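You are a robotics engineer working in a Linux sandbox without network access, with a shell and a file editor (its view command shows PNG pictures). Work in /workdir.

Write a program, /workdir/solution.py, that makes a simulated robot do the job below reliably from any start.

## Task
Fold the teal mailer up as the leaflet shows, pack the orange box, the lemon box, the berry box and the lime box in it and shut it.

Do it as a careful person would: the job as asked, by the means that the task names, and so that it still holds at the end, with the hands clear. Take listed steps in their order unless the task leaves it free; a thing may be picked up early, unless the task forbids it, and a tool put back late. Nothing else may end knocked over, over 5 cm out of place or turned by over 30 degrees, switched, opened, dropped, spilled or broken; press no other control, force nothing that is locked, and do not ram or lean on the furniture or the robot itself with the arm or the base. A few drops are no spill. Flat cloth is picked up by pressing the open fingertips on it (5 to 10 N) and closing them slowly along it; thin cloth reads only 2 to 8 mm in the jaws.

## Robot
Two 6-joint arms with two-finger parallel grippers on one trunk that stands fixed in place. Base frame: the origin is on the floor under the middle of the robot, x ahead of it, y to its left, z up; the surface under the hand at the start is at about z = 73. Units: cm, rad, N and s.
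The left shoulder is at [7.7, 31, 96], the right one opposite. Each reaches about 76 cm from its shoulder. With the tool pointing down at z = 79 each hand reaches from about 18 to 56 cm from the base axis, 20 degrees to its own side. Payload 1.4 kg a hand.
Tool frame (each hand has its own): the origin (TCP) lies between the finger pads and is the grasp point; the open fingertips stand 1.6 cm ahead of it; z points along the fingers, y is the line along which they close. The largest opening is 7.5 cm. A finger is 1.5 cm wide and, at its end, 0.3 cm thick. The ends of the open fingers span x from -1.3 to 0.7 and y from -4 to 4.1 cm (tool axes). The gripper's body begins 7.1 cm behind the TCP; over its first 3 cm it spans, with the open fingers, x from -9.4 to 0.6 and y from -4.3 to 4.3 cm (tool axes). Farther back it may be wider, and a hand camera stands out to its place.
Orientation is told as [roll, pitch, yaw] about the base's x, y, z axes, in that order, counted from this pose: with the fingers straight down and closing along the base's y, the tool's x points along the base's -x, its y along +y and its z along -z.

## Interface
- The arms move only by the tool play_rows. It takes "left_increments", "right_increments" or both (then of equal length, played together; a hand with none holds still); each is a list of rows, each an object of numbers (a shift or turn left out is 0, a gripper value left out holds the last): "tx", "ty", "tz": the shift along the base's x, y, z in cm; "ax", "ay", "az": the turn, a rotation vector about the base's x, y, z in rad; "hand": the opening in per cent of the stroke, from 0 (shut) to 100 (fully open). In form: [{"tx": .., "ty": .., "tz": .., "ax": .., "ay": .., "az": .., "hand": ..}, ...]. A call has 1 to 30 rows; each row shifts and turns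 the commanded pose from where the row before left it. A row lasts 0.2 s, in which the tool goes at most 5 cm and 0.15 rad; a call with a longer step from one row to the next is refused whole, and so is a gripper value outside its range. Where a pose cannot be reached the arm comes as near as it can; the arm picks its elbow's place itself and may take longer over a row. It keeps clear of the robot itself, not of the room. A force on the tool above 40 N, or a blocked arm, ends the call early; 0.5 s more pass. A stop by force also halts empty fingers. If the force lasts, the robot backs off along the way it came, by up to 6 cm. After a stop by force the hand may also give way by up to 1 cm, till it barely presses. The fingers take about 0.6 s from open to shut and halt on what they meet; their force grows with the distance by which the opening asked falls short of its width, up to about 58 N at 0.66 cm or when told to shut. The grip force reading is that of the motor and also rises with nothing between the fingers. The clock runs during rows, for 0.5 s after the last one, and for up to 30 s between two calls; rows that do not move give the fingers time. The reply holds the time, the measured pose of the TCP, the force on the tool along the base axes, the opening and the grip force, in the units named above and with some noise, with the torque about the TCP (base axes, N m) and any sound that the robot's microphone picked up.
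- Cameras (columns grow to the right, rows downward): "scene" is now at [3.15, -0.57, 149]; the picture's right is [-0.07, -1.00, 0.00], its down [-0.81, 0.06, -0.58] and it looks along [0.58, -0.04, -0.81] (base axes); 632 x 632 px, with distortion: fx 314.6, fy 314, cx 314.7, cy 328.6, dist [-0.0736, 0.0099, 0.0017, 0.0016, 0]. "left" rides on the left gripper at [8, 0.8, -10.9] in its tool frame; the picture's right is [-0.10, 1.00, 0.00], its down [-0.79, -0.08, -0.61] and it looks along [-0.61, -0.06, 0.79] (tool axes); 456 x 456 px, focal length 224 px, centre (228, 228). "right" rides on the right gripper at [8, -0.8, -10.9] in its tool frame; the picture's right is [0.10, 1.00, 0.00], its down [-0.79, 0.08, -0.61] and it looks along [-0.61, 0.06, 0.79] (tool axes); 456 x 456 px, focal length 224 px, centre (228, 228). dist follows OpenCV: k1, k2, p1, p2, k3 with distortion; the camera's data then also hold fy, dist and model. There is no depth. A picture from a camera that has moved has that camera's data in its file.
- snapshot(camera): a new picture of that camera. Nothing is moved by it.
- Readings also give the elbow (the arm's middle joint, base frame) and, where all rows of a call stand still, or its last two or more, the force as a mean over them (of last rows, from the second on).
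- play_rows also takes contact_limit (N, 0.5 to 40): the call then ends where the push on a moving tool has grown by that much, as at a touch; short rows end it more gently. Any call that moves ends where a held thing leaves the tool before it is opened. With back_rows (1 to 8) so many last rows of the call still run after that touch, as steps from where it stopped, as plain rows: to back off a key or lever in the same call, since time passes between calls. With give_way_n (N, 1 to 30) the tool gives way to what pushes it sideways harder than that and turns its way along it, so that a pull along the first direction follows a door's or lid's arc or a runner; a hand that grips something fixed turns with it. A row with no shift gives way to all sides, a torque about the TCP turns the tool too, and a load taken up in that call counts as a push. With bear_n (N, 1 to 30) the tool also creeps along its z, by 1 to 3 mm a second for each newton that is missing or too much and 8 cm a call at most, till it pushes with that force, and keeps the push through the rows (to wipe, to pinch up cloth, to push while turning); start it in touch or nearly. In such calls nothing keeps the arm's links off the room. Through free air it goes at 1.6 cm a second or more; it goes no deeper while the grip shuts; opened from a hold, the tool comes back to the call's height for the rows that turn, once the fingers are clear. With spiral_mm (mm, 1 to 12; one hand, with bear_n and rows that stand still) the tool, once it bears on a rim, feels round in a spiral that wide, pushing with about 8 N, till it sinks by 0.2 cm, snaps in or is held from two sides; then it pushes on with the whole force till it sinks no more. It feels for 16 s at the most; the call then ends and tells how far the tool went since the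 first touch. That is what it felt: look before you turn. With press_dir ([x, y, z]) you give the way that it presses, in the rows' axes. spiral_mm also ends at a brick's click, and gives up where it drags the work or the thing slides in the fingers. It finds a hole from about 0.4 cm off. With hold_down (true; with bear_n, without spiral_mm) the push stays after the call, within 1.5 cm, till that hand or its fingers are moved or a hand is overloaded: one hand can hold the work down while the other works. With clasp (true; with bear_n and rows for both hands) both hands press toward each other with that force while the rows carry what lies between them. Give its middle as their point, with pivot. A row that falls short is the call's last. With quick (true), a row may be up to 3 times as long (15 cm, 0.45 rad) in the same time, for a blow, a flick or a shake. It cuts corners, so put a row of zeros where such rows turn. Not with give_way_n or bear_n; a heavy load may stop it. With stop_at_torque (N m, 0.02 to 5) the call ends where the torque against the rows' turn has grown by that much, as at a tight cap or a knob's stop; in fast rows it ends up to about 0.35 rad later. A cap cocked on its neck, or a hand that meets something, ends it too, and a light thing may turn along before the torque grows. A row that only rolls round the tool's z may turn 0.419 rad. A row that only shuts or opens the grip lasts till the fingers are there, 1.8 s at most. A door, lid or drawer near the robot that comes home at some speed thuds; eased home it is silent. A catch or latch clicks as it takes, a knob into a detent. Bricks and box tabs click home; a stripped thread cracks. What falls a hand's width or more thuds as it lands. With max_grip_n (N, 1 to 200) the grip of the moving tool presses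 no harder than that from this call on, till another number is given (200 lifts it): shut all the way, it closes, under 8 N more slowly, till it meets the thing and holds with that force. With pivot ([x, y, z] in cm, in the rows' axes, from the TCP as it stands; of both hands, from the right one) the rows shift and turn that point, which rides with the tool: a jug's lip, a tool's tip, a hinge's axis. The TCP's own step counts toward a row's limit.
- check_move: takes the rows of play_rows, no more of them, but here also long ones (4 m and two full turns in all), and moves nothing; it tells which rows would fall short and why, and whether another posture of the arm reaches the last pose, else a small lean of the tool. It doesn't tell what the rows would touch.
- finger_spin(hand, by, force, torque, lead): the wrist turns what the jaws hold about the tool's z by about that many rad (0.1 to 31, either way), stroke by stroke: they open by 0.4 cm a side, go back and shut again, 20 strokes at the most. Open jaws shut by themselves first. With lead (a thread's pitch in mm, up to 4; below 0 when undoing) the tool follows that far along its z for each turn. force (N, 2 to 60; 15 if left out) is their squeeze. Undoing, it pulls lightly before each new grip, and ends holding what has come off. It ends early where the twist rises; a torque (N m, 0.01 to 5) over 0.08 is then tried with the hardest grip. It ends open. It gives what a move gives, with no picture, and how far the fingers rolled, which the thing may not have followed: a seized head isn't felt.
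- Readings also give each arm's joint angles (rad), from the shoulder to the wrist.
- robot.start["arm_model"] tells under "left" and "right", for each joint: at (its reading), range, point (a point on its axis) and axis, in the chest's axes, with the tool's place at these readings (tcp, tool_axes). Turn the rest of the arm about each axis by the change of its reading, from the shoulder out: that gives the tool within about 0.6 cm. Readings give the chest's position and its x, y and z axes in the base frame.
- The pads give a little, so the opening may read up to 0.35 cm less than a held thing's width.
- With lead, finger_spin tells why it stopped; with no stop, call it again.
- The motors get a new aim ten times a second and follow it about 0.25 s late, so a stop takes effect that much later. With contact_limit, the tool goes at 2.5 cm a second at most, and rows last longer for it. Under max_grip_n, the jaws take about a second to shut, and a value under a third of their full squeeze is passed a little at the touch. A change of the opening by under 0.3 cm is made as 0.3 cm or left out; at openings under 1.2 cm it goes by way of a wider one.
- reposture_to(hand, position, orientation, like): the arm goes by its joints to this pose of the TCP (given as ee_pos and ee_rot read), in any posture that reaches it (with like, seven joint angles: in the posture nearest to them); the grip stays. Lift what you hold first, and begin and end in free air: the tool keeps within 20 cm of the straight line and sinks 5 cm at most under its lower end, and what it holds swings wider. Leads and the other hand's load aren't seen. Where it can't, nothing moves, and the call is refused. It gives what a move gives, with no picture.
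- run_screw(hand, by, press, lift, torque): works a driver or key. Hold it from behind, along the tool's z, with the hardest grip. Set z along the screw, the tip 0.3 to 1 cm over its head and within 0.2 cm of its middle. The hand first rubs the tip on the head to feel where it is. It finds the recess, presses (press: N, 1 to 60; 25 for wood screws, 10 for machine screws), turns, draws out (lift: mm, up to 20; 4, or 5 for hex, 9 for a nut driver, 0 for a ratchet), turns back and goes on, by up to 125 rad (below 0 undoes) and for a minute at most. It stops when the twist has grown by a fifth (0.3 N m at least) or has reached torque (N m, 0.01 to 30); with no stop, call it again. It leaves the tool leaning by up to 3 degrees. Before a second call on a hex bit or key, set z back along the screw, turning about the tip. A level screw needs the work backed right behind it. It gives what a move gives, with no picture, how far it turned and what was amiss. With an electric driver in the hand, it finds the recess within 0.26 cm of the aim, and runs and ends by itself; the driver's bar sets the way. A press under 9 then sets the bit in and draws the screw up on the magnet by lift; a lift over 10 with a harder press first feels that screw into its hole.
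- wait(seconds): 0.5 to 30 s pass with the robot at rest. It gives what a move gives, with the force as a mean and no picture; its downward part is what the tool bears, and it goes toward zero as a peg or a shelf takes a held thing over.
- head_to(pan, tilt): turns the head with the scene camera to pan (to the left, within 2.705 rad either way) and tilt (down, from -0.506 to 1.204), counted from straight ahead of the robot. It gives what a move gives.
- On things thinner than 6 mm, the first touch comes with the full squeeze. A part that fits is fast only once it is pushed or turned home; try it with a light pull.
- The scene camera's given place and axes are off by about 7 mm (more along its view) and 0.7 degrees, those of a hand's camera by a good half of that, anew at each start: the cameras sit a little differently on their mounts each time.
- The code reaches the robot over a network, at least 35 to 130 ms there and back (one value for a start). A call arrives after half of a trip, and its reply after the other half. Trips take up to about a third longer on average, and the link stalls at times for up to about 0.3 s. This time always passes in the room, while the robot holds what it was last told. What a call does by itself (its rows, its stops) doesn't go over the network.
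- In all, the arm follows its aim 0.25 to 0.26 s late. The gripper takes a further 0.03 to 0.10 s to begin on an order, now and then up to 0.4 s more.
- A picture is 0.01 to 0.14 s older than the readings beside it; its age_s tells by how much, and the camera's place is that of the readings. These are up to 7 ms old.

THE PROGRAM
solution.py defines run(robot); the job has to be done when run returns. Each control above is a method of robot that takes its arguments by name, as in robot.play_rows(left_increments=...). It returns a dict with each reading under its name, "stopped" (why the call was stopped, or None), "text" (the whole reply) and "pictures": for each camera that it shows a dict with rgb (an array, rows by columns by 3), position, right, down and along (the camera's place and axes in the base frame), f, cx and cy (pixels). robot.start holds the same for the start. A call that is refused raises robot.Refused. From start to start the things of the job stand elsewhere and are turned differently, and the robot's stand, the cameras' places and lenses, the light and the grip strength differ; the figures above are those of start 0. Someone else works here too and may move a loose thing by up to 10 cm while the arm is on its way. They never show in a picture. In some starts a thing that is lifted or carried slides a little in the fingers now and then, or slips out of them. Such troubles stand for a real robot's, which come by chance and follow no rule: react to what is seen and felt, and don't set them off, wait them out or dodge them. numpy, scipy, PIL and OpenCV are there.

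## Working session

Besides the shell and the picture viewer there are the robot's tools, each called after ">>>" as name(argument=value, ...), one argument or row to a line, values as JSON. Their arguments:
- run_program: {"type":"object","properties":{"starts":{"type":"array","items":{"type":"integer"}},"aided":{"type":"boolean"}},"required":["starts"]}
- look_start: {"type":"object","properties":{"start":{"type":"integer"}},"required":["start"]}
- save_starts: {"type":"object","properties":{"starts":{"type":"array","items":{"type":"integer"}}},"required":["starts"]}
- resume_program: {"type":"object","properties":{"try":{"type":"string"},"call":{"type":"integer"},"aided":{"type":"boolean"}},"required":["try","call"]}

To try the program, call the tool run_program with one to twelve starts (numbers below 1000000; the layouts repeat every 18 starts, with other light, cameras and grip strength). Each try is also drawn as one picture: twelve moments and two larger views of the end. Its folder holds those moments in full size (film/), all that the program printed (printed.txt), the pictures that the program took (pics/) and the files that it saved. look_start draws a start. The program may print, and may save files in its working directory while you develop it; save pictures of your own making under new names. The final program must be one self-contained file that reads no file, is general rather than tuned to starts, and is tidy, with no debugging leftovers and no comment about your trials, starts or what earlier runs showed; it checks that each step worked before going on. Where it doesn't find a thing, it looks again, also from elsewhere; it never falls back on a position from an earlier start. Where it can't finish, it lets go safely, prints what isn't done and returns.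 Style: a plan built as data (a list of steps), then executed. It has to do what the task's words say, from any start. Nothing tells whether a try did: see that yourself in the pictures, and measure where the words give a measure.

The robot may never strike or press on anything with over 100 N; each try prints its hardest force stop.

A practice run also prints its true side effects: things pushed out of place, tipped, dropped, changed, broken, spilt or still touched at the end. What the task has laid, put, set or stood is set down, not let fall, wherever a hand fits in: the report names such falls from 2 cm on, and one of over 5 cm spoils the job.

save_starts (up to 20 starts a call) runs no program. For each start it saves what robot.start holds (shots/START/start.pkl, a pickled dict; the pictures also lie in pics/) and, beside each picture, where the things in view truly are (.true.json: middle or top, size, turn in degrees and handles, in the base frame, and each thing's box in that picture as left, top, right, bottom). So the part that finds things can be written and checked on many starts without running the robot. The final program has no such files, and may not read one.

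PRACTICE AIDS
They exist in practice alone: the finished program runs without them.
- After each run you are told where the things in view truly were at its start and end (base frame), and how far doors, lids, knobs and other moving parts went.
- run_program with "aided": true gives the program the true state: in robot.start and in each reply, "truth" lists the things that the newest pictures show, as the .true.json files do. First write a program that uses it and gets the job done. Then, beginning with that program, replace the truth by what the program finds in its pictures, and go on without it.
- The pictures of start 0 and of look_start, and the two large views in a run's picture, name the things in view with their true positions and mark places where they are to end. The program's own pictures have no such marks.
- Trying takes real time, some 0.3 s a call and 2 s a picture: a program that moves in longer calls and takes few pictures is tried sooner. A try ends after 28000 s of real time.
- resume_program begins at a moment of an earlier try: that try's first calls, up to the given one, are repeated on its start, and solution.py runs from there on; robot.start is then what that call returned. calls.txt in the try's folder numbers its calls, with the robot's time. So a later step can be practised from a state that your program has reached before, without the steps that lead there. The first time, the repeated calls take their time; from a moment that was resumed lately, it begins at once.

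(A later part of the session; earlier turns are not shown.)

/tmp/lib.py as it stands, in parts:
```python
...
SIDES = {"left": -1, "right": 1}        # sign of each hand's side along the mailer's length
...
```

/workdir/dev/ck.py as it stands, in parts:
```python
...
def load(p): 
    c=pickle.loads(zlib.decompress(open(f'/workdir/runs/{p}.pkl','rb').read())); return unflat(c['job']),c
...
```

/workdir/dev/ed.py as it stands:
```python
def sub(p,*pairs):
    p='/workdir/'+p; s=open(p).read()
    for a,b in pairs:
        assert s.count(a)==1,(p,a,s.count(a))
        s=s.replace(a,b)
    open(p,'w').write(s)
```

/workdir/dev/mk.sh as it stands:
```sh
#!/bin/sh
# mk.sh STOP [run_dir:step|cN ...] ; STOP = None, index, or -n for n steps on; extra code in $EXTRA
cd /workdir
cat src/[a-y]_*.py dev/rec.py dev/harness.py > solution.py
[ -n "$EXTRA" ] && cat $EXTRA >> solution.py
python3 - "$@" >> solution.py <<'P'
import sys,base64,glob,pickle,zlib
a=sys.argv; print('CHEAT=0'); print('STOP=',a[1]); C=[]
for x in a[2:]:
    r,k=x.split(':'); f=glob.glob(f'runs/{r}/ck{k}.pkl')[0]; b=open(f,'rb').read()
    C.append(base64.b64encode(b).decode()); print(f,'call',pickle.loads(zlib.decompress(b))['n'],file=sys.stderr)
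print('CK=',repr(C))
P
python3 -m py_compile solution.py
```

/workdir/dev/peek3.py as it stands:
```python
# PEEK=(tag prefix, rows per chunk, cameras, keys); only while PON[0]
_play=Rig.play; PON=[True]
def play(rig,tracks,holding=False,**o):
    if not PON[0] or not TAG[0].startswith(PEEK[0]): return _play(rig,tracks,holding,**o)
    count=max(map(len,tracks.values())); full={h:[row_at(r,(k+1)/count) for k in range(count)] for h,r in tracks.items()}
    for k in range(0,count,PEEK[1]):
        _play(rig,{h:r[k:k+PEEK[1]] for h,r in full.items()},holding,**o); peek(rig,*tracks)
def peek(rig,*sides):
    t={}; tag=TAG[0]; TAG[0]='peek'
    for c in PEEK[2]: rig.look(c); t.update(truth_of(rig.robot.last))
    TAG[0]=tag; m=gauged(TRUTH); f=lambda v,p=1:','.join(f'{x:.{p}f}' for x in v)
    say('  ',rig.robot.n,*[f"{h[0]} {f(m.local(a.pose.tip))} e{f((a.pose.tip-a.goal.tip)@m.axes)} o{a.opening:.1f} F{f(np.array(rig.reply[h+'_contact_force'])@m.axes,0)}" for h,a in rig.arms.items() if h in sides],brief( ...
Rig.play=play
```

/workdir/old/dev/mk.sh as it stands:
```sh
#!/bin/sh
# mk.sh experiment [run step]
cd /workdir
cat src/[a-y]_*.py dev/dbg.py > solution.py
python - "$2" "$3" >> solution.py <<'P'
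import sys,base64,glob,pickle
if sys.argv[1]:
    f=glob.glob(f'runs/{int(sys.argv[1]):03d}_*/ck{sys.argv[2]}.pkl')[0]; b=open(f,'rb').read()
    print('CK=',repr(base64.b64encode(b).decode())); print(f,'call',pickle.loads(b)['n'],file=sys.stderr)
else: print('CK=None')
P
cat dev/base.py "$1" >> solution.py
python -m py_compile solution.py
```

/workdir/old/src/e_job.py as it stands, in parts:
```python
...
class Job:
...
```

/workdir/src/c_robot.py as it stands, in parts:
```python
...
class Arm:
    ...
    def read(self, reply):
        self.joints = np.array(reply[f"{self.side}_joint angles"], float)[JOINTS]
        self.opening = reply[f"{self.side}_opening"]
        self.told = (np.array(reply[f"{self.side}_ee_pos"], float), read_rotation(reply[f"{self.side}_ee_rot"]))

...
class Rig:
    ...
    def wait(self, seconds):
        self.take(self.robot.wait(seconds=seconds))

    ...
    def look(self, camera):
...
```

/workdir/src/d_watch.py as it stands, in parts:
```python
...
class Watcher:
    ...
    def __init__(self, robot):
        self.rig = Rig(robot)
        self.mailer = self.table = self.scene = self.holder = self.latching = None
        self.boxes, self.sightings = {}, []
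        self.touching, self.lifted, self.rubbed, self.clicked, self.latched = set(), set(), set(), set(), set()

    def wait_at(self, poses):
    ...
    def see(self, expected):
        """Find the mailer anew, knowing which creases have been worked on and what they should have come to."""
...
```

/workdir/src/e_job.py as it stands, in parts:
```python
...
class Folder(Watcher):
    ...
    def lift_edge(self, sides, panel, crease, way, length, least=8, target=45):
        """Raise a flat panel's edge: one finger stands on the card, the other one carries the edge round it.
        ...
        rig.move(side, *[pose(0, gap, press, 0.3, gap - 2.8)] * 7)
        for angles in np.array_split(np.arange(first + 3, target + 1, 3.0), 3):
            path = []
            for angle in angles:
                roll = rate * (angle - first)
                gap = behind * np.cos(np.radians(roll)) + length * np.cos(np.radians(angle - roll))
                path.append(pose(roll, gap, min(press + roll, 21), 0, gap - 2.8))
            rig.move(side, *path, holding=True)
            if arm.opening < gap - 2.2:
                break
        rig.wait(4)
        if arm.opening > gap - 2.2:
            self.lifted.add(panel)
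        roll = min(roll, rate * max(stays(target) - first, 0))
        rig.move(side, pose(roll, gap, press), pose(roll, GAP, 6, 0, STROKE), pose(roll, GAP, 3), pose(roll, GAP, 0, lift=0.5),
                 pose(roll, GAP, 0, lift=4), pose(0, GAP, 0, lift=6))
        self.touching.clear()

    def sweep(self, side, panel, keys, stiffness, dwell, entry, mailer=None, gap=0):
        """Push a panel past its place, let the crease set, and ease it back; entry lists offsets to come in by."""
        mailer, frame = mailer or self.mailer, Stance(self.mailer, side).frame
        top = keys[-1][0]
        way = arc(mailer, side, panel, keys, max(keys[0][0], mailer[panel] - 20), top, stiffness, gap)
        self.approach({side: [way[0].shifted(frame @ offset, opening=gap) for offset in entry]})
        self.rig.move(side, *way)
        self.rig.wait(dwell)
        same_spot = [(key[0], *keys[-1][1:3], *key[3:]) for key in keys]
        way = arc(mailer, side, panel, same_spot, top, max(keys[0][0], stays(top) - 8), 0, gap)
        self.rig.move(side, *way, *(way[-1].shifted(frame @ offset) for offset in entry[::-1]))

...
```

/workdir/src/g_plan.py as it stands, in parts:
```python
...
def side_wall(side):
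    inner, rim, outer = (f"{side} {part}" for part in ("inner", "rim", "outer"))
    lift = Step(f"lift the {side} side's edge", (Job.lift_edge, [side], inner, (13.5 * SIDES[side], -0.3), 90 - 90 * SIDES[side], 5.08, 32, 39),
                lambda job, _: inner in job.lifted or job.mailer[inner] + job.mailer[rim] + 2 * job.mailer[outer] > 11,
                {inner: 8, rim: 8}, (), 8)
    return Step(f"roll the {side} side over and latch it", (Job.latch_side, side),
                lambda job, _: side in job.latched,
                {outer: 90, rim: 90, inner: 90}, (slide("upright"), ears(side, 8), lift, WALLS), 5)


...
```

```bash
cd /workdir; cp bak/src_177/e_job.py src/e_job.py; cat > /tmp/x.py <<'E'
exec_=0
E
cat dev/peek3.py > /tmp/x.py; cat >> /tmp/x.py <<'E'

PEEK=(("latch_side",),2,("scene","left"),("front","back","lid","right front ear","right back ear","right outer","right rim","right inner","right wing"))
ONLY=1
_rp=roll_pose
def roll_pose(mailer,side,outer,fold,*a):
    if fold>106: PON[0]=True
    return _rp(mailer,side,outer,fold,*a)
_roll=Job.roll_side
def roll(job,side):
    _roll(job,side); job.rig.look('right'); job.rig.look('left'); PON[0]=False; raise SystemExit
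Job.roll_side=roll; PON[0]=False
E
EXTRA=/tmp/x.py sh dev/mk.sh -1 177_start83:c459
```

```text
runs/177_start83/ckc459.pkl call 459
```

>>> resume_program(
  try="177_start83",
  call=459,
  aided=true,
)

```text
start 83: the program ran to its end; ended at 987 s after 30 calls; force stops 0; side effects: sampler is still touched; sampler right inner is still touched; picture: runs/179_start83/film.png
truly, at the start (base frame, cm): teal mailer middle [28.3, -8.4, 73.1], turned -90.0 degrees; orange box middle [26.4, 13.1, 73.9], turned -13.0 degrees; teal mailer inside top [28.7, -8.3, 73.2], turned -90.0 degrees; lemon box middle [42.1, -37.9, 73.9], turned -35.0 degrees; berry box middle [43.9, 6.7, 74.0], turned 130.0 degrees; lime box middle [25.2, -37.6, 73.9], turned 4.0 degrees; teal mailer left wall top middle [28.2, 5.2, 73.1], turned to 0.0 degrees (shut 90.0, open 0.0); teal mailer left outer wall middle [28.3, 2.4, 73.1], turned to 0.0 degrees (shut 90.0, open 0.0); teal mailer left inner wall middle [28.2, 7.8, 73.1], turned to 0.0 degrees (shut 90.0, open 0.0); teal mailer left front ear middle [21.0, 1.8, 73.1], turned to -0.0 degrees (shut 90.0, open 0.0); teal mailer left back ear middle [35.5, 1.8, 73.1], turned to 0.0 degrees (shut 90.0, open 0.0); teal mailer right inner wall middle [28.3, -24.5, 73.1], turned to -0.0 degrees (shut 90.0, open 0.0); teal mailer front wall middle [20.9, -8.4, 73.1], turned to -0.0 degrees (shut 90.0, open 0.0); teal mailer right wall top middle [28.3, -21.9, 73.1], turned to -0.0 degrees (shut 90.0, open 0.0); teal mailer back wall middle [35.7, -8.3, 73.1], turned to -0.0 degrees (shut 90.0, open 0.0); teal mailer left lid wing middle [43.1, 1.0, 73.1], turned to -0.0 degrees (shut 90.0, open 0.0)
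truly, at the end (base frame, cm): teal mailer middle [41.5, -5.3, 73.1], turned -92.0 degrees; orange box middle [53.0, 19.2, 73.9], turned 2.0 degrees; teal mailer inside top [41.9, -5.3, 73.2], turned -92.0 degrees; lemon box middle [42.1, -37.9, 73.9], turned -35.0 degrees; lime box middle [25.2, -37.6, 73.9], turned 4.0 degrees; teal mailer right inner wall middle [41.2, -12.2, 76.4], turned to 110.6 degrees (shut 90.0, open 0.0); teal mailer right outer wall middle [41.2, -13.7, 75.6], turned to 88.0 degrees (shut 90.0, open 0.0); teal mailer right front ear middle [38.4, -13.3, 75.4], turned to 89.3 degrees (shut 90.0, open 0.0); teal mailer right wall top middle [41.2, -13.6, 78.3], turned to 40.4 degrees (shut 90.0, open 0.0); teal mailer left front ear middle [38.9, 2.8, 75.4], turned to 89.9 degrees (shut 90.0, open 0.0); teal mailer left back ear middle [44.7, 2.8, 75.5], turned to 85.5 degrees (shut 90.0, open 0.0); teal mailer front wall middle [36.6, -5.1, 75.6], turned to 89.8 degrees (shut 90.0, open 0.0); teal mailer back wall middle [46.5, -5.5, 75.6], turned to 86.6 degrees (shut 90.0, open 0.0); teal mailer left outer wall middle [41.8, 5.5, 73.1], turned to 0.1 degrees (shut 90.0, open 0.0); teal mailer right lid wing middle [46.5, -14.8, 83.0], turned to 0.8 degrees (shut 90.0, open 0.0); teal mailer left wall top middle [41.9, 8.2, 73.1], turned to -0.4 degrees (shut 90.0, open 0.0)
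truly, parts that move: teal mailer left wall top turns from 90 (shut) to 0 (open) degrees: 0 at the start, -0.4 to 0 on the way, -0.4 at the end; teal mailer left outer wall turns from 90 (shut) to 0 (open) degrees: 0 at the start, 0 to 0.1 on the way, 0.1 at the end; teal mailer left inner wall turns from 90 (shut) to 0 (open) degrees: 0 at the start, 0 to 0.4 on the way, 0.4 at the end; teal mailer left front ear turns from 90 (shut) to 0 (open) degrees: -0 at the start, -0 to 89.9 on the way, 89.9 at the end; teal mailer left back ear turns from 90 (shut) to 0 (open) degrees: 0 at the start, 0 to 85.5 on the way, 85.5 at the end; teal mailer right inner wall turns from 90 (shut) to 0 (open) degrees: -0 at the start, -0 to 110.6 on the way, 110.6 at the end; teal mailer front wall turns from 90 (shut) to 0 (open) degrees: -0 at the start, -0 to 90.2 on the way, 89.8 at the end; teal mailer right wall top turns from 90 (shut) to 0 (open) degrees: -0 at the start, -0 to 40.4 on the way, 40.4 at the end
```

```bash
cd /workdir; cat runs/179*/log.txt | cut -c1-200; ls runs/179*/pics | tail -8
```

```text
== 13 c460
[c460 t960] latch_side right
   472 r 7.5,-0.5,4.5 e0.3,0.0,0.1 o2.9 F2,-2,3 front=90 back=86 rfe=89 rbe=102 ro=81 rr=31 ri=86
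   475 r 7.0,-0.4,4.3 e0.0,0.2,0.4 o2.9 F1,-4,3 front=90 back=89 rfe=89 ro=88 rr=29 ri=88
   478 r 6.8,-0.3,4.3 e-0.1,0.2,0.6 o2.9 F1,-2,4 front=90 back=90 rfe=91 ro=90 rr=29 ri=90
   481 r 6.8,-0.2,4.1 e-0.1,0.4,1.1 o3.0 F2,-5,9 front=90 back=90 rfe=102 ro=91 rr=24 ri=96
   484 r 7.1,-0.2,3.4 e0.1,0.5,1.0 o2.7 F2,-2,3 front=90 back=87 rfe=89 ro=88 rr=39 ri=109
   487 r 7.3,-0.3,2.3 e0.2,0.3,0.3 o2.6 F0,-1,2 front=90 back=87 rfe=89 ro=88 rr=40 ri=111
538_scene.json
538_scene.png
539_left.json
539_left.png
540_right.json
540_right.png
541_left.json
541_left.png
```

```bash
cd /workdir; cat dev/peek3.py > /tmp/x.py; cat >> /tmp/x.py <<'E'

PEEK=(("latch_side",),4,("scene","left"),("front","back","lid","right front ear","right back ear","right outer","right rim","right inner","right wing"))
ONLY=1
_roll=Job.roll_side
def roll(job,side):
    _roll(job,side); PON[0]=True
Job.roll_side=roll; PON[0]=False
_pk=peek
def peek(rig,*s):
    _pk(rig,*s)
    if rig.robot.n>545: raise SystemExit
E
EXTRA=/tmp/x.py sh dev/mk.sh -1 177_start83:c459
```

```text
runs/177_start83/ckc459.pkl call 459
```

>>> resume_program(
  try="177_start83",
  call=459,
  aided=true,
)

```text
start 83: the program ran to its end; ended at 1021 s after 87 calls; force stops 0; side effects: sampler is still touched; sampler right inner is still touched; picture: runs/180_start83/film.png
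truly, at the start (base frame, cm): teal mailer middle [28.3, -8.4, 73.1], turned -90.0 degrees; orange box middle [26.4, 13.1, 73.9], turned -13.0 degrees; teal mailer inside top [28.7, -8.3, 73.2], turned -90.0 degrees; lemon box middle [42.1, -37.9, 73.9], turned -35.0 degrees; berry box middle [43.9, 6.7, 74.0], turned 130.0 degrees; lime box middle [25.2, -37.6, 73.9], turned 4.0 degrees; teal mailer left wall top middle [28.2, 5.2, 73.1], turned to 0.0 degrees (shut 90.0, open 0.0); teal mailer left outer wall middle [28.3, 2.4, 73.1], turned to 0.0 degrees (shut 90.0, open 0.0); teal mailer left inner wall middle [28.2, 7.8, 73.1], turned to 0.0 degrees (shut 90.0, open 0.0); teal mailer left front ear middle [21.0, 1.8, 73.1], turned to -0.0 degrees (shut 90.0, open 0.0); teal mailer left back ear middle [35.5, 1.8, 73.1], turned to 0.0 degrees (shut 90.0, open 0.0); teal mailer right inner wall middle [28.3, -24.5, 73.1], turned to -0.0 degrees (shut 90.0, open 0.0); teal mailer front wall middle [20.9, -8.4, 73.1], turned to -0.0 degrees (shut 90.0, open 0.0); teal mailer right wall top middle [28.3, -21.9, 73.1], turned to -0.0 degrees (shut 90.0, open 0.0); teal mailer back wall middle [35.7, -8.3, 73.1], turned to -0.0 degrees (shut 90.0, open 0.0); teal mailer left lid wing middle [43.1, 1.0, 73.1], turned to -0.0 degrees (shut 90.0, open 0.0)
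truly, at the end (base frame, cm): teal mailer middle [41.7, -5.7, 73.1], turned -92.0 degrees; orange box middle [53.0, 19.2, 73.9], turned 2.0 degrees; teal mailer inside top [42.1, -5.7, 73.2], turned -92.0 degrees; lemon box middle [42.1, -37.9, 73.9], turned -35.0 degrees; lime box middle [25.2, -37.6, 73.9], turned 4.0 degrees; teal mailer right outer wall middle [41.4, -14.0, 75.6], turned to 89.2 degrees (shut 90.0, open 0.0); teal mailer right inner wall middle [41.4, -12.8, 76.2], turned to 117.3 degrees (shut 90.0, open 0.0); teal mailer right front ear middle [38.5, -13.6, 75.4], turned to 89.4 degrees (shut 90.0, open 0.0); teal mailer right wall top middle [41.4, -13.8, 78.3], turned to 43.8 degrees (shut 90.0, open 0.0); teal mailer left front ear middle [39.1, 2.5, 75.4], turned to 89.9 degrees (shut 90.0, open 0.0); teal mailer front wall middle [36.7, -5.5, 75.6], turned to 89.5 degrees (shut 90.0, open 0.0); teal mailer back wall middle [46.8, -5.8, 75.6], turned to 85.2 degrees (shut 90.0, open 0.0); teal mailer left outer wall middle [42.1, 5.1, 73.1], turned to 0.3 degrees (shut 90.0, open 0.0); teal mailer left wall top middle [42.2, 7.9, 73.1], turned to -0.4 degrees (shut 90.0, open 0.0); teal mailer right lid wing middle [47.0, -15.1, 83.0], turned to 0.8 degrees (shut 90.0, open 0.0); teal mailer lid middle [47.3, -5.9, 82.9], turned to 0.5 degrees (shut 90.0, open 0.0)
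truly, parts that move: teal mailer left wall top turns from 90 (shut) to 0 (open) degrees: 0 at the start, -0.4 to 0 on the way, -0.4 at the end; teal mailer left outer wall turns from 90 (shut) to 0 (open) degrees: 0 at the start, 0 to 0.3 on the way, 0.3 at the end; teal mailer left inner wall turns from 90 (shut) to 0 (open) degrees: 0 at the start, 0 to 0.4 on the way, 0.4 at the end; teal mailer left front ear turns from 90 (shut) to 0 (open) degrees: -0 at the start, -0 to 89.9 on the way, 89.9 at the end; teal mailer left back ear turns from 90 (shut) to 0 (open) degrees: 0 at the start, 0 to 85.5 on the way, 85.5 at the end; teal mailer right inner wall turns from 90 (shut) to 0 (open) degrees: -0 at the start, -0 to 126.8 on the way, 117.3 at the end; teal mailer front wall turns from 90 (shut) to 0 (open) degrees: -0 at the start, -0 to 90.2 on the way, 89.5 at the end; teal mailer right wall top turns from 90 (shut) to 0 (open) degrees: -0 at the start, -0 to 55.4 on the way, 43.8 at the end
```

```bash
cd /workdir; cat runs/180*/log.txt | cut -c1-200; ls runs/180*/pics | tail -4
```

```text
== 13 c460
[c460 t960] latch_side right
   472 r 7.2,0.7,0.9 e-0.1,0.3,0.1 o2.5 F1,-2,0 front=90 back=86 rfe=89 rbe=89 ro=89 rr=42 ri=116
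   475 r 7.3,0.8,0.3 e-0.0,0.0,-0.2 o2.5 F1,-1,4 front=90 back=86 rfe=89 ro=89 rr=42 ri=117
   478 r 7.1,1.0,1.2 e-0.2,0.2,-0.1 o2.5 F-0,-0,-2 front=90 back=86 rfe=89 ro=89 rr=39 ri=118
   481 r 7.1,1.0,1.8 e-0.2,0.3,0.5 o2.5 F-1,3,-2 front=90 back=86 rfe=89 ro=88 rr=39 ri=115
   484 r 7.4,0.9,1.6 e0.1,0.2,0.3 o2.5 F-1,0,1 front=90 back=86 rfe=89 ro=89 rr=41 ri=115
   487 r 7.3,0.6,1.1 e0.0,-0.1,-0.2 o2.5 F2,-2,1 front=90 back=86 rfe=89 ro=89 rr=43 ri=118
   490 r 8.1,0.7,1.1 e0.0,0.1,-0.2 o0.6 F-3,2,0 front=90 back=86 rfe=90 rbe=90 ro=90 rr=53 ri=127
   493 r 8.1,0.7,1.1 e0.0,0.0,-0.2 o0.6 F-2,2,0 front=90 back=86 rfe=90 rbe=90 ro=90 rr=53 ri=127
   496 r 8.1,0.7,1.1 e0.0,0.0,-0.2 o0.6 F-2,2,0 front=90 back=86 rfe=90 rbe=90 ro=90 rr=53 ri=126
   499 r 8.1,0.6,1.1 e0.0,0.0,-0.3 o0.6 F-2,2,-0 front=90 back=86 rfe=90 rbe=90 ro=90 rr=54 ri=125
   502 r 8.1,0.6,1.1 e0.0,0.0,-0.3 o0.6 F-2,2,1 front=90 back=86 rfe=90 rbe=90 ro=90 rr=54 ri=125
     STOP 503 stopped in row 4 (right hand): the arm was blocked; the comm ([41.12, -13.55, 74.96], [0.5, 0.7, -0.4], 0.6)
   506 l -3.7,-0.2,-0.0 e-0.1,-0.4,-0.4 o0.0 F-0,-2,17 front=90 back=86 rfe=90 rbe=90 ro=90 rr=55 ri=124
   509 r 7.1,0.5,0.9 e-0.2,-0.0,0.0 o2.4 F0,-2,1 front=90 back=86 rfe=89 rbe=89 ro=89 rr=44 ri=116
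   512 r 7.1,0.5,0.9 e-0.2,-0.0,0.0 o2.4 F1,-1,-0 front=90 back=86 rfe=89 ro=89 rr=44 ri=116
   515 r 7.0,0.4,1.3 e-0.1,-0.1,-0.0 o2.4 F1,-1,-3 front=90 back=86 rfe=89 ro=89 rr=41 ri=116
   518 r 7.0,0.4,1.3 e-0.1,-0.1,-0.0 o2.4 F-1,2,-1 front=90 back=86 rfe=89 ro=89 rr=42 ri=116
   521 r 7.2,0.5,1.4 e0.1,-0.1,0.1 o2.4 F-1,1,0 front=90 back=86 rfe=89 ro=89 rr=41 ri=116
   524 r 7.1,0.4,1.4 e0.0,-0.1,0.1 o2.4 F0,-2,1 front=90 back=86 rfe=89 ro=89 rr=41 ri=116
   527 r 8.0,0.5,1.3 e0.1,-0.0,-0.1 o0.5 F-2,1,1 front=90 back=85 rfe=90 rbe=90 ro=90 rr=53 ri=127
   530 r 8.0,0.6,1.3 e0.2,0.1,0.0 o0.6 F-2,3,-1 front=90 back=85 rfe=90 rbe=90 ro=90 rr=53 ri=126
   533 r 8.0,0.5,1.3 e0.2,0.0,-0.0 o0.6 F-2,2,-1 front=90 back=85 rfe=90 rbe=90 ro=90 rr=53 ri=126
   536 r 8.1,0.5,1.3 e0.2,-0.0,-0.0 o0.6 F-2,3,-0 front=90 back=85 rfe=90 rbe=90 ro=90 rr=54 ri=125
   539 r 8.1,0.5,1.3 e0.2,-0.0,-0.0 o0.6 F-1,3,-0 front=90 back=85 rfe=90 rbe=90 ro=90 rr=54 ri=125
     STOP 540 stopped in row 4 (right hand): the arm was blocked; the comm ([40.8, -13.71, 74.54], [0.5, 0.2, 0.8], 0.62)
   543 l -3.6,-0.1,-0.0 e0.2,-0.3,-0.5 o0.0 F-2,-2,16 front=90 back=85 rfe=90 rbe=90 ro=90 rr=55 ri=124
   546 r 7.2,0.2,0.6 e-0.0,-0.2,-0.2 o2.4 F1,-1,-0 front=90 back=85 rfe=89 rbe=89 ro=89 rr=44 ri=117
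597_scene.json
597_scene.png
598_left.json
598_left.png
```

```bash
cd /workdir; cat > dev/walls.py <<'E'
import glob,pickle,sys,re
out=[]
for d in sorted(glob.glob('/workdir/runs/1[4-7]*_start*')):
    if '162_' in d or int(d.split('/')[-1][:3])>177: continue
    try: f=open(d+'/see.pkl','rb')
    except OSError: continue
    R=[]
    while True:
        try: R.append(pickle.load(f))
        except Exception: break
    for s in('right','left'):
      for a,b in zip(R,R[1:]):
        if b['tag'].startswith('latch_side '+s) and a['truth'] and b['truth']:
            t,u=a['truth'],b['truth']; n=sum(r['tag'].startswith(f'lift_edge {s} inner') for r in R)
            out.append((t[s+' inner']-t[s+' rim'],f"{d.split('/')[-1].replace('_start',':')}{s[0]} L{n} {t[s+' outer']:.0f}/{t[s+' rim']:.0f}/{t[s+' inner']:.0f}>{u[s+' outer']:.0f}/{u[s+' rim']:.0f}/{u[s+' inner']:.0f}")); break
print(';  '.join(o[1] for o in sorted(out)))
E
python3 dev/walls.py
```

```text
163:61r L2 0/1/8>89/94/85;  156:50r L1 0/1/9>89/92/88;  163:60l L1 -0/1/9>51/54/10;  163:69r L1 0/1/9>89/94/85;  163:60r L1 -0/1/9>89/89/90;  142:28l L2 -0/1/10>89/89/90;  177:74r L1 -0/1/10>90/96/84;  152:41r L1 0/1/10>90/95/84;  177:72l L2 -0/1/10>90/94/85;  163:62l L1 -0/0/9>90/93/86;  177:78r L2 0/1/10>89/90/89;  152:44l L1 -0/1/10>90/94/86;  152:38r L1 0/0/10>95/12/11;  163:64r L1 0/1/11>89/92/87;  163:67l L3 -0/1/11>90/95/84;  152:36r L1 0/1/11>89/88/91;  152:39r L2 0/1/11>89/88/92;  163:59r L1 0/0/10>89/92/88;  152:40l L1 0/-0/10>90/94/86;  163:70r L1 0/0/11>89/91/88;  152:37l L2 -0/0/11>90/94/86;  152:39l L2 -0/1/11>90/93/86;  177:73r L2 -0/1/12>89/94/85;  163:70l L3 -0/1/11>90/94/85;  152:44r L1 0/1/12>89/92/87;  163:67r L1 -0/1/13>89/91/88;  142:34l L1 -0/0/12>90/93/86;  152:30r L1 0/1/13>90/95/84;  152:38l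 L2 -0/0/12>-0/0/12;  156:45l L2 0/-1/11>89/89/90;  163:66l L1 -0/0/12>89/92/87;  177:73l L2 0/0/12>89/91/88;  177:81l L2 0/-0/11>89/88/91;  177:71l L1 -0/0/12>90/95/84;  177:85r L2 0/-0/12>89/89/90;  156:46l L1 0/-1/10>90/94/85;  156:51l L3 -0/1/12>89/91/88;  163:69l L2 -0/1/13>90/95/84;  177:75r L1 0/1/13>89/88/91;  177:76l L1 -0/-0/12>90/95/84;  177:85l L1 0/-1/11>89/92/87;  156:45r L1 -0/1/13>89/95/84;  142:33l L1 -0/-0/12>90/93/86;  152:37r L2 0/0/12>89/94/85;  163:62r L1 0/-1/12>90/95/84;  142:35l L2 0/-1/11>89/90/89;  142:33r L2 -0/1/14>89/91/88;  142:35r L2 0/-1/12>89/89/90;  177:71r L3 0/-0/12>89/88/92;  142:27r L2 0/-1/12>89/94/86;  152:43l L1 0/-1/12>90/93/86;  163:66r L3 0/0/13>89/90/89;  163:61l L1 -0/-1/12>89/92/88;  177:75l L2 -0/0/14>89/91/88;  142:32l L1 -0/0/14>90/93/86;  142:18l L1 -0/0/14>90/93/86;  152:36l L1 -0/1/15>90/93/86;  156:46r L2 0/1/15>89/93/86;  152:41l L3 -0/1/15>90/95/84;  163:64l L1 -0/0/14>90/93/86;  177:78l L1 -0/0/14>89/90/90;  156:51r L3 -0/0/15>89/91/88;  152:30l L3 0/-1/13>89/90/89;  163:59l L2 -0/-0/14>90/95/84;  177:81r L2 0/-1/13>89/91/88;  177:74l L1 -0/0/15>90/94/85;  142:27l L2 0/0/15>89/90/89;  177:76r L2 0/1/16>90/95/84;  142:34r L3 0/-1/14>89/93/86;  177:72r L2 0/-0/15>89/89/90;  152:43r L2 0/1/17>89/91/88;  156:52l L2 -0/0/16>90/95/85;  142:18r L3 0/-0/16>89/90/89;  152:40r L3 0/1/17>89/94/86;  142:32r L2 0/0/17>89/93/86;  163:68r L2 0/1/18>89/90/89;  142:28r L2 -0/0/17>89/91/88;  163:68l L2 -0/1/18>90/95/84;  177:83r L2 0/1/19>52/31/79;  156:42l L2 0/1/19>90/95/84;  156:52r L2 0/1/19>89/89/90;  156:50l L2 -0/-0/19>52/31/83;  156:42r L2 -0/0/20>90/95/84
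```

```bash
cd /workdir; for r in 152 156 163 177; do grep -h -A1 "lift_edge .* inner" runs/${r}_*/log.txt | grep -v '^--' | grep -v lift_edge | sed 's/ z[-0-9.]*//g; s/stopped in//; s/ERR.*//; s/->.*//; s/(.*//; s/  */ /g' ; done | awk 'NF<12 || $2!="a0"' | cut -c1-100 | head -90
```

```text
 o7.49 a0 o6.42 a0 o4.08 a-1 o7.49 a-1 
 o7.47 a-1 o6.57 a-0 o6.52 a8 o6.25 a15 o5.24 a22 left-tool 489 row 1 
 o7.49 a4 o6.50 a4 o6.42 a14 o6.16 a22 o5.13 a27 o7.50 a13 
 o7.46 a-0 o6.55 a0 o6.50 a7 o6.37 a13 o6.19 a23 o7.49 a11 
 o7.49 a0 o6.54 a-1 o6.30 a8 o4.27 a-1 o7.49 a-1 
 o7.47 a-1 o7.02 a-0 o6.77 a9 o6.40 a15 o5.38 a23 o7.47 a12 
 o7.49 a0 o6.43 a0 o4.66 a-0 o7.50 a-0 
 o7.49 a-0 o6.53 a-0 o6.46 a9 o6.14 a14 o5.06 a30 o7.50 a11 
 o7.49 a9 o6.41 a9 o6.17 a20 o5.83 a27 o5.28 a33 o7.49 a16 
 o7.49 a1 o7.14 a1 o6.90 a10 o6.78 a16 o6.04 a26 o7.50 a12 
 o7.49 a4 o6.63 a4 o6.57 a12 o6.29 a19 o5.22 a24 o7.50 a11 
 o7.48 a-1 o6.43 a-1 o6.38 a8 o6.07 a15 left-tool 354 row 4 
 o7.50 a8 o6.39 a9 o6.32 a18 o6.02 a28 o5.34 a36 o7.45 a17 
 o7.49 a1 o6.84 a1 o6.79 a9 o6.50 a16 o5.44 a22 o7.51 a9 
 o7.49 a9 o6.61 a9 o6.53 a18 o6.23 a27 o5.44 a33 o7.49 a15 
 o7.46 a7 o6.82 a8 o6.74 a17 o6.03 a26 o5.65 a35 o7.50 a17 
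 o7.47 a8 o7.09 a9 o6.76 a21 o5.90 a30 o5.07 a37 o7.50 a20 
 o7.45 a12 o6.73 a13 o6.41 a25 o6.04 a34 o5.19 a39 o7.47 a19 
 o7.45 a0 o6.12 a-1 o4.72 a0 o7.49 a0 
 o7.48 a8 o6.73 a8 o6.45 a18 o6.07 a27 o5.72 a32 o7.46 a15 
 o7.48 a1 o6.53 a0 o6.47 a8 o6.18 a16 o5.02 a32 o7.48 a12 
 o7.48 a12 o6.73 a12 o6.47 a27 o6.09 a37 o4.70 a46 o7.51 a19 
 o7.50 a0 o6.79 a1 o4.68 a-0 o7.47 a-0 
 o7.47 a-0 o6.63 a-0 o6.60 a8 o6.29 a15 o4.00 a5 o7.50 a5 
 o7.50 a5 o6.42 a6 o6.39 a14 o6.11 a22 o5.55 a31 o7.50 a15 
 o7.47 a1 o6.82 a1 o6.76 a11 o6.42 a17 left-tool 527 row 4 
 o7.47 a6 o6.70 a6 o6.63 a15 o6.29 a23 o5.15 a28 o7.50 a12 
 o7.49 a11 o6.84 a11 o6.53 a23 o6.16 a32 o5.55 a39 o7.50 a19 
 o7.50 a8 o6.80 a8 o6.72 a19 o6.39 a29 o5.26 a34 o7.50 a16 
 o7.49 a10 o6.73 a11 o6.65 a20 o6.08 a30 o5.02 a35 o7.49 a14 
 o7.47 a0 o6.81 a0 o5.00 a-0 o4.03 a-0 o7.51 a-0 
 o7.51 a-0 o6.55 a-1 o6.36 a7 o6.25 a13 o5.66 a20 o7.47 a8 
 o7.45 a1 o6.80 a1 o6.73 a8 o6.42 a14 o5.51 a19 o7.49 a9 
 o7.46 a0 o6.70 a0 o4.87 a-0 o4.18 a-0 o7.50 a-0 
 o7.49 a-0 o6.61 a0 o6.55 a9 o6.23 a16 o3.94 a5 o7.48 a5 
 o7.46 a5 o6.52 a6 o6.47 a14 o6.17 a22 o5.16 a31 o7.50 a13 
 o7.50 a0 o6.88 a1 o4.35 a0 o7.50 a0 
 o7.50 a3 o6.33 a4 o5.98 a12 o5.91 a19 o5.29 a26 o7.47 a11 
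 o7.49 a8 o6.83 a8 o6.75 a17 o6.47 a25 o5.60 a37 o7.49 a18 
 o7.46 a10 o6.79 a10 o6.51 a23 o6.16 a32 o5.46 a37 o7.46 a18 
 o7.49 a0 o6.42 a0 o4.07 a-0 o7.45 a-0 
 o7.45 a-0 o6.35 a0 o4.60 a-0 o7.49 a-0 
 o7.49 a-0 o6.57 a0 o6.54 a7 o6.23 a14 o5.28 a19 o7.49 a11 
 o7.51 a-0 o6.55 a0 o4.84 a-0 o4.18 a-0 o7.51 a-0 
 o7.51 a-0 o6.53 a-0 o6.21 a8 o5.63 a14 o4.03 a1 o7.48 a1 
 o7.48 a1 o6.50 a2 o6.44 a10 o5.80 a16 o4.67 a34 o7.51 a12 
 o7.49 a7 o6.63 a7 o6.55 a18 o6.24 a26 o4.72 a39 o7.49 a15 
 o7.49 a2 o6.79 a2 o6.71 a11 o6.44 a18 o5.42 a25 o7.49 a10 
 o7.49 a5 o6.75 a5 o6.51 a14 o6.14 a21 o5.60 a27 o7.49 a12 
 o7.46 a2 o6.69 a3 o6.43 a11 o6.35 a18 o5.33 a24 o7.47 a12 
 o7.46 a1 o6.75 a1 o6.54 a12 o6.19 a18 o5.04 a29 o7.49 a14 
 o7.46 a6 o6.92 a6 o6.68 a15 o6.34 a24 o5.77 a34 o7.46 a16 
 o7.44 a4 o6.51 a4 o6.48 a12 o6.17 a19 o6.01 a25 o7.50 a10 
 o7.49 a4 o6.50 a5 o6.43 a14 o6.11 a22 o5.06 a28 o7.49 a13 
 o7.49 a10 o6.70 a10 o6.61 a20 o6.31 a30 o5.58 a38 o7.48 a19 
 o7.45 a3 o6.70 a4 o6.43 a13 o6.07 a19 o5.29 a27 o7.50 a12 
```

```bash
cd /workdir; python3 - <<'E'
import pickle,glob
for d in sorted(glob.glob('runs/177_start*')):
    f=open(d+'/see.pkl','rb'); R=[]
    while True:
        try: R.append(pickle.load(f))
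        except Exception: break
    t=R[-1]['truth']; print(d[-2:],R[-1]['tag'],{k:round(t[k]) for k in('lid','tuck','back','front','left wing','right wing')})
E
tail -n 6 runs/177_start78/log.txt runs/177_start85/log.txt | cut -c1-200
python3 - <<'E'
exec(open('/workdir/dev/ed.py').read())
sub('src/e_job.py',
('''            if arm.opening < gap - 2.2:
                break
        rig.wait(4)''','''            if arm.opening < gap - 2.2:
                break
            if angles[-1] > target / 2:
                self.bent.add(panel)
        rig.wait(4)'''),
('''    def sweep(self, side, panel''','''    def lift_side(self, side):
        """Raise a side's edge; less far if it is bent already, or its crease would get softer than the rim's."""
        inner, sign = f"{side} inner", SIDES[side]
        self.lift_edge([side], inner, (13.5 * sign, -0.3), 90 - 90 * sign, 5.08, 32, 32 if inner in self.bent else 39)

    def sweep(self, side, panel'''))
sub('src/g_plan.py',
('''(Job.lift_edge, [side], inner, (13.5 * SIDES[side], -0.3), 90 - 90 * SIDES[side], 5.08, 32, 39),''','''(Job.lift_side, side),'''))
sub('src/d_watch.py',
('''        self.touching, self.lifted, self.rubbed, self.clicked, self.latched = set(), set(), set(), set(), set()
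''','''        self.touching = set()                                               # hands that are at the mailer
        self.bent, self.lifted = set(), set()                               # panels whose edge came up partly, fully
        self.rubbed, self.clicked, self.latched = set(), set(), set()       # side walls
'''))
E
cat src/[a-y]_*.py > /tmp/all.py; python3 - <<'E'
import ast,re,collections
s=open('/tmp/all.py').read(); t=ast.parse(s)
words=collections.Counter(re.findall(r'\w+',s))
print('once:',[n.name for n in ast.walk(t) if isinstance(n,(ast.FunctionDef,ast.ClassDef)) and words[n.name]<2],[n.id for n in ast.walk(t) if isinstance(n,ast.Name) and words[n.id]<2 and isinstance(n.ctx,ast.Store)])
for f in ast.walk(t):
    if isinstance(f,ast.FunctionDef):
        st={n.id for n in ast.walk(f) if isinstance(n,ast.Name) and isinstance(n.ctx,ast.Store)}|{a.arg for a in f.args.args}
        ld={n.id for n in ast.walk(f) if isinstance(n,ast.Name) and isinstance(n.ctx,ast.Load)}
        if st-ld-{'_','self'}: print(f.name,st-ld-{'_','self'})
attrs_s={n.attr for n in ast.walk(t) if isinstance(n,ast.Attribute) and isinstance(n.ctx,ast.Store)}; attrs_l={n.attr for n in ast.walk(t) if isinstance(n,ast.Attribute) and isinstance(n.ctx,ast.Load)}
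print(attrs_s-attrs_l)
L=s.split('\n'); print([(k,sum(len(l)>k for l in L)) for k in(120,125,130,140)])
E
```

```text
71 tuck_in {'lid': 91, 'tuck': 88, 'back': 90, 'front': 89, 'left wing': 89, 'right wing': 92}
72 tuck_in {'lid': 91, 'tuck': 88, 'back': 90, 'front': 89, 'left wing': 89, 'right wing': 89}
73 tuck_in {'lid': 91, 'tuck': 88, 'back': 90, 'front': 89, 'left wing': 90, 'right wing': 93}
74 tuck_in {'lid': 91, 'tuck': 88, 'back': 91, 'front': 89, 'left wing': 89, 'right wing': 89}
75 tuck_in {'lid': 91, 'tuck': 88, 'back': 90, 'front': 89, 'left wing': 90, 'right wing': 91}
76 tuck_in {'lid': 91, 'tuck': 88, 'back': 90, 'front': 89, 'left wing': 98, 'right wing': 92}
78 tuck_in {'lid': 91, 'tuck': 88, 'back': 90, 'front': 89, 'left wing': 90, 'right wing': 92}
81 tuck_in {'lid': 91, 'tuck': 88, 'back': 90, 'front': 89, 'left wing': 89, 'right wing': 89}
83 latch_side right {'lid': 0, 'tuck': 0, 'back': 84, 'front': 89, 'left wing': 0, 'right wing': 1}
85 tuck_in {'lid': 91, 'tuck': 88, 'back': 91, 'front': 89, 'left wing': 91, 'right wing': 91}
==> runs/177_start78/log.txt <==
[c825 t1632] lower_lid
     -> lid=41 tuck=66 lw=94 rw=85 x=43.0 y=-1.2 ERR tuck-4 rw-7
== 24 c841
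[c841 t1668] tuck_in
     -> lid=89 tuck=90 lw=69 rw=69 x=43.6 ERR lw-21 rw-22
== 25 c875

==> runs/177_start85/log.txt <==
[c756 t1501] lower_lid
     -> lid=40 tuck=65 lw=94 rw=90 x=42.8 yaw=-91 ERR tuck-6
== 24 c772
[c772 t1536] tuck_in
     -> lid=87 tuck=91 lw=66 rw=72 x=43.5 ERR lw-26 rw-19 yaw-1.0
== 25 c806
once: ['run', '__getitem__'] ['WALL', 'LID']
set()
[(120, 64), (125, 36), (130, 21), (140, 2)]
```

```bash
cd /workdir; sed -i '/^WALL = 5.0 /d; /^LID = 9.58 /d' src/a_geom.py; grep -n '.\{121,\}' src/*.py | sed 's/^src\///'
```

```text
b_vision.py:123:            found = peak & (cyan[:, :-10] > TEAL) & (yellow[:, 10:] > WOOD) & (drop > 0.2 * (contrast[:, :-10] - contrast[:, 10:]))
b_wstate.py:6:    """Points along all cut edges and creases: panel's number, flat place, direction, and whether on the panel's crease."""
b_wstate.py:27:    return lambda places: numbers[tuple(np.clip((np.moveaxis(places, -1, 0) + 25) / cell + 0.5, 0, len(numbers) - 1).astype(int))]
b_wstate.py:43:    shared = np.clip((lengths[own] + lengths[other]) / 2 - np.abs(dx * ny - dy * nx), 0, np.minimum(lengths[own], lengths[other]))
b_wstate.py:63:                  for image, gain in ((cv2.GaussianBlur(np.float32(teal), (0, 0), 0.7), 2.5 * known), (shade, 20 * inside)) for axis in ((1, 0), (0, 1))]
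b_wstate.py:98:    return sum(e.score(corners, points, along, weights, rots, shifts, flat, nudge) for e, nudge in zip(evidence, nudges)) - 20 * sunk
b_wstate.py:129:    creases = {key: axis[key] + axis.get(key.replace("inner", "rim"), 0) * key.endswith("inner") for key in keys[3:] if "rim" not in key}
b_wstate.py:130:    creases = {key: direction / (2.5 if key in ("back", "lid") or "inner" in key else 1) for key, direction in creases.items()}
b_wstate.py:131:    counter = [axis[a] - axis[b] for a, b in (("back", "lid"), ("lid", "tuck"), ("left outer", "left rim"), ("right outer", "right rim"))]
b_wstate.py:134:    rough = lines(places, 10, 7) + lines(places, 3, 3) + lines(worked, 6, 20) + lines(places, 1.5, 2) + lines(worked, 2.5, 3)
b_wstate.py:149:    return mailer.moved(PLACE, climb(score, np.zeros(3), lines(steps, 2, 4) + lines(steps, 1, 2) + lines(steps, 0.4, 2))[0])
b_xboxes.py:8:COLOURS = {"wood": (0, 0), "white": (-0.12, 0.46), "teal": (-0.7, 0.45),       # log of red and blue to green, less the wood's
b_xboxes.py:94:HULL = np.array([(x, side * y, -z) for x, y, z in ((9.8, 2, 12.5), (0.5, 6, 8), (-9.4, 4.5, 8), (-4.4, 4, 17), (-4.4, 4, 23))
b_xboxes.py:129:        free = self.top[tuple(np.minimum(np.searchsorted(cells, at), len(cells) - 1) for cells, at in ((self.XS, x), (self.YS, y)))]
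c_robot.py:13:    (9.1, 1, -13.8, 2.8), (-8.5, 5.2, -7.5, 3), (-1.7, 2.7, -6, 5.6), (-4.4, 0, -16, 6))])       # a hand, from its fingertip
c_robot.py:300:        rows = increments(arm.aim_at(arm.told), 8, arm.opening + 2) + increments(arm.pose.backed(8).tip - arm.pose.tip + 2 * UP, 5)
d_watch.py:85:        fixed = [f"{side} {part}" for side in self.latched for part in ("outer", "rim", "inner", "front ear", "back ear")]
e_job.py:18:UNDER_LID = [(0, 8.6, 14.5, 0, -90, 0, 55, 180), (8, 7.8, 14.5, 0.3, -90, 0, 57, 180), (20, 6.5, 14.5, 0.9, -90, 0, 60, 180),
e_job.py:19:             (50, 5.5, 14, 1.0, -90, -5, 60, 180), (78, 5.3, 13.5, 0.4, -90, -8, 57, 180), (95, 5.3, 13, 0.3, -90, -5, 53, 180)]
e_job.py:21:               (105, 5, 11, 0.3, -90, -3, 51, 180), (125, 5, 11, 0.2, -90, 0, 45, 180), (151, 5, 11, 0.1, -90, 10, 35, 180)]
e_job.py:22:BEHIND_FRONT = [(15, 5, -8.8, 1.05, 0, 40, 31, 90), (35, 5, -8.9, 0.65, 0, 40, 35, 90), (55, 5, -8.9, 0.15, 0, 38, 36, 90),
e_job.py:23:                (95, 5, -8.9, 0.1, 0, 35, 25, 90), (130, 5, -8.6, 0.1, 0, 35, 18, 90), (159, 5, -8.6, 0.1, 0, 35, 15, 90)]
e_job.py:40:ROUND_OUTER = [(0, 12, -1, 0.6, -90, 10, 55, 180), (45, 12, -1, 0.2, -90, 22, 50, 180), (70, 12.2, -1, 0.1, -90, 30, 40, 180),
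e_job.py:44:TUCK_IN = [(53, 72, 3, 5, 0.8), (53, 83, 3, 10, 1.3), (53, 95, 3.1, 17, 1.6), (53, 110, 3.2, 25, 1.7), (53, 126, 3.3, 32, 1.7),
e_job.py:95:    return Pose(rot @ rot0.T @ (pose.tip - shift0) + shift, rot @ rot0.T @ pose.axes, opening=pose.opening, pace=pose.pace)
e_job.py:106:    """The pads on both faces of the right front ear; spot holds the way from its crease, v, and the way off its plane."""
e_job.py:175:                            + [goal.shifted(0.4 * UP), goal.shifted(0.4 * UP).backed(3), goal.shifted(2.5 * UP).backed(8)]
e_job.py:205:        ways = {side: [Pose(point - (0.55 * axes[:, 0] if axes[2, 0] < -0.1 else 0), axes, opening=0) for point in points]
e_job.py:218:        side = max(SIDES, key=lambda side: (arms[side].reaches([on_front_wall(mailer, side)]), not half_rolled(mailer, side),
e_job.py:239:            spots = {side: CENTRE + min(11, on_card(sign * across) - 1.5) * sign * across for side, sign in SIDES.items()}
e_job.py:241:            way = [centre + t * shift + about(UP, t * swing) @ (mailer.place(spot) - centre) for t in np.linspace(0, 1 / FOLLOW, 7)]
e_job.py:242:            ways[side] = way, self.rig.arms[side].easy_axes(way) if mailer["back"] < 10 else Stance(mailer, side, 0, 38).axes
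e_job.py:266:            return stance.at(anchor + lift * UP + share * gap * along, -force * UP, opening, pace, out.sum() * gap * (share - 0.5))
e_job.py:269:            arm, poses = rig.arms[side], [pose(roll, GAP, 0, lift=lift) for roll, lift in ((0, 0), (0, 6), (15, 4), (30, 0))]
e_job.py:293:        rig.move(side, pose(roll, gap, press), pose(roll, GAP, 6, 0, STROKE), pose(roll, GAP, 3), pose(roll, GAP, 0, lift=0.5),
e_job.py:325:            rig.move("right", *(ear_grip(mailer, angle, np.interp(angle, (55, 100), (ear, -8))) for angle in np.linspace(0, 100, 14)[1:]))
e_job.py:391:            way, keys = arc(mailer, side, f"{side} outer", ROUND_OUTER, mailer[f"{side} outer"] - 15, 90, 0.1, -3.3), ROLL[6:]
e_job.py:439:                rig.move(side, *(flap_grip(mailer.but({wing: angle}), side, wing) for angle in np.linspace(angle, 100, 8)[1:]))
e_job.py:446:            rig.move(side, *(over_wing(mailer, side, angle, lid, 0.1, 4.6 * (angle < 108), 1.6) for angle in np.linspace(angle, 150, 14)))
e_job.py:448:            rig.move(side, *(over_wing(mailer, side, angle, lid, 0.1, 4.6 * (angle < 108)) for angle in (130, 110, 95)), last, last.shifted(aside))
e_job.py:455:            return [flap_grip(mailer.but({"lid": lid, "tuck": tuck}), "right", "tuck") for lid, tuck in np.linspace(first, last, 10)]
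e_job.py:465:        """Keep both wings in and bring the lid down till they are between the side walls; then one hand presses it on."""
e_job.py:471:                              *(over_wing(mailer, side, 94, angle, 0.1, 0, 0.5) for angle in np.linspace(lid, 58, 10)[1:])]
e_job.py:475:        rig.move("left", off["left"], off["left"].shifted(aside["left"] + 2 * UP), taking.shifted(3 * UP, opening=0), taking,
e_job.py:491:        self.approach({"right": [first.shifted(mailer.axes @ [5, 0, 6], opening=first.opening), first.shifted(3 * UP), first]})
e_job.py:504:        self.rig.move("left", *(on_lid(mailer, max(angle, lid), u, force) for angle, force in ((76, 1.5), (83, 2), (90, 4), (90, 6))))
f_pack.py:46:        return self.table.cover(polygons, 0) | self.table.cover([o for stop in way for o in stop.outlines().values()], 2)
f_pack.py:55:        grips = (Grip(side, pitch, twist + half) for side, twist, pitch, half in itertools.product(sides, twists, pitches, (0, 180)))
f_pack.py:67:        others = [footprint(other, (1, 2.5)) for key, other in self.boxes.items() if key != name and key not in self.packed]
f_pack.py:71:        spots = [spot for spot in spots if free[self.table.cover([footprint(spot, (0.7, 0.7))], 0)].all() and any(self.grips(spot))]
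f_pack.py:177:        rig.move(side, *level_way(arm, over(19 * sign, -1.5, CARRY)), over(14 * sign, -1.5, 6.4), over(entry, -1, 6.4, 3), holding=True)
f_pack.py:180:        offset, attitude = self.hold_on(name, side, Box(arm.pose.tip + arm.pose.axes @ offset, arm.pose.axes @ attitude))
f_pack.py:186:        self.release(side, over(u, BACK, drop), 3.7, over(u - tilt / 28, BACK, drop + 2.5, 1), over(u - tilt / 28, -2, drop + 7))
f_pack.py:197:        if self.row and self.row[-1] > (WING_ROOM if len(self.row) == len(BOXES) else BERTHS[len(self.row)][1] - BOX[1] - 0.4):
f_pack.py:220:    return max(abs(mailer["x"] - place["x"]), abs(mailer["y"] - place["y"]), abs(wrap(mailer["yaw"] - place["yaw"])) / 3)
f_pack.py:229:        ends = [Pose(p.tip, about(UP, heading[1] - yaw) @ p.axes) for p, yaw in ((first, heading[0]), (last, heading[2]))]
g_plan.py:47:ROW = Step("close up the packed boxes", (Job.close_row,), lambda job, tried: tried > 5 or not job.stray(), {}, (), 6, (Job.look_inside,))
g_plan.py:49:             lambda job, tried: job.latched or tried and at_least({"front": 80, "back": 79}, 2)(job, tried), {"front": 86, "back": 84})
g_plan.py:50:EAR = Step("lift the right front ear's edge", (Job.lift_edge, ["right"], "right front ear", (EAR_U, -6.75), 0, 4.45, 8, 42),
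g_plan.py:51:           lambda job, _: "right front ear" in job.lifted or job.mailer["right front ear"] > 13, {"right front ear": 15},
g_plan.py:53:LOWER = fold("lower the lid", (Job.lower_lid,), {"lid": 33}, {"lid": 38, "left wing": 88, "right wing": 88}, (slide("upright"),))
g_plan.py:81:    fold("raise the back wall", (Job.raise_back,), {"back": 52}, {"back": 85, "lid": 0, "right wing": 18}, (slide("flat", 2),)),
g_plan.py:84:    fold("raise the front wall", (Job.raise_front,), {"front": 25}, {"front": 52, "right front ear": 10}, (slide("upright"), EAR)),
g_plan.py:88:    Step("flatten the right wing", (Job.flatten_wing,), lambda job, _: job.mailer["right wing"] < 11, {"right wing": 3, "back": 84},
```

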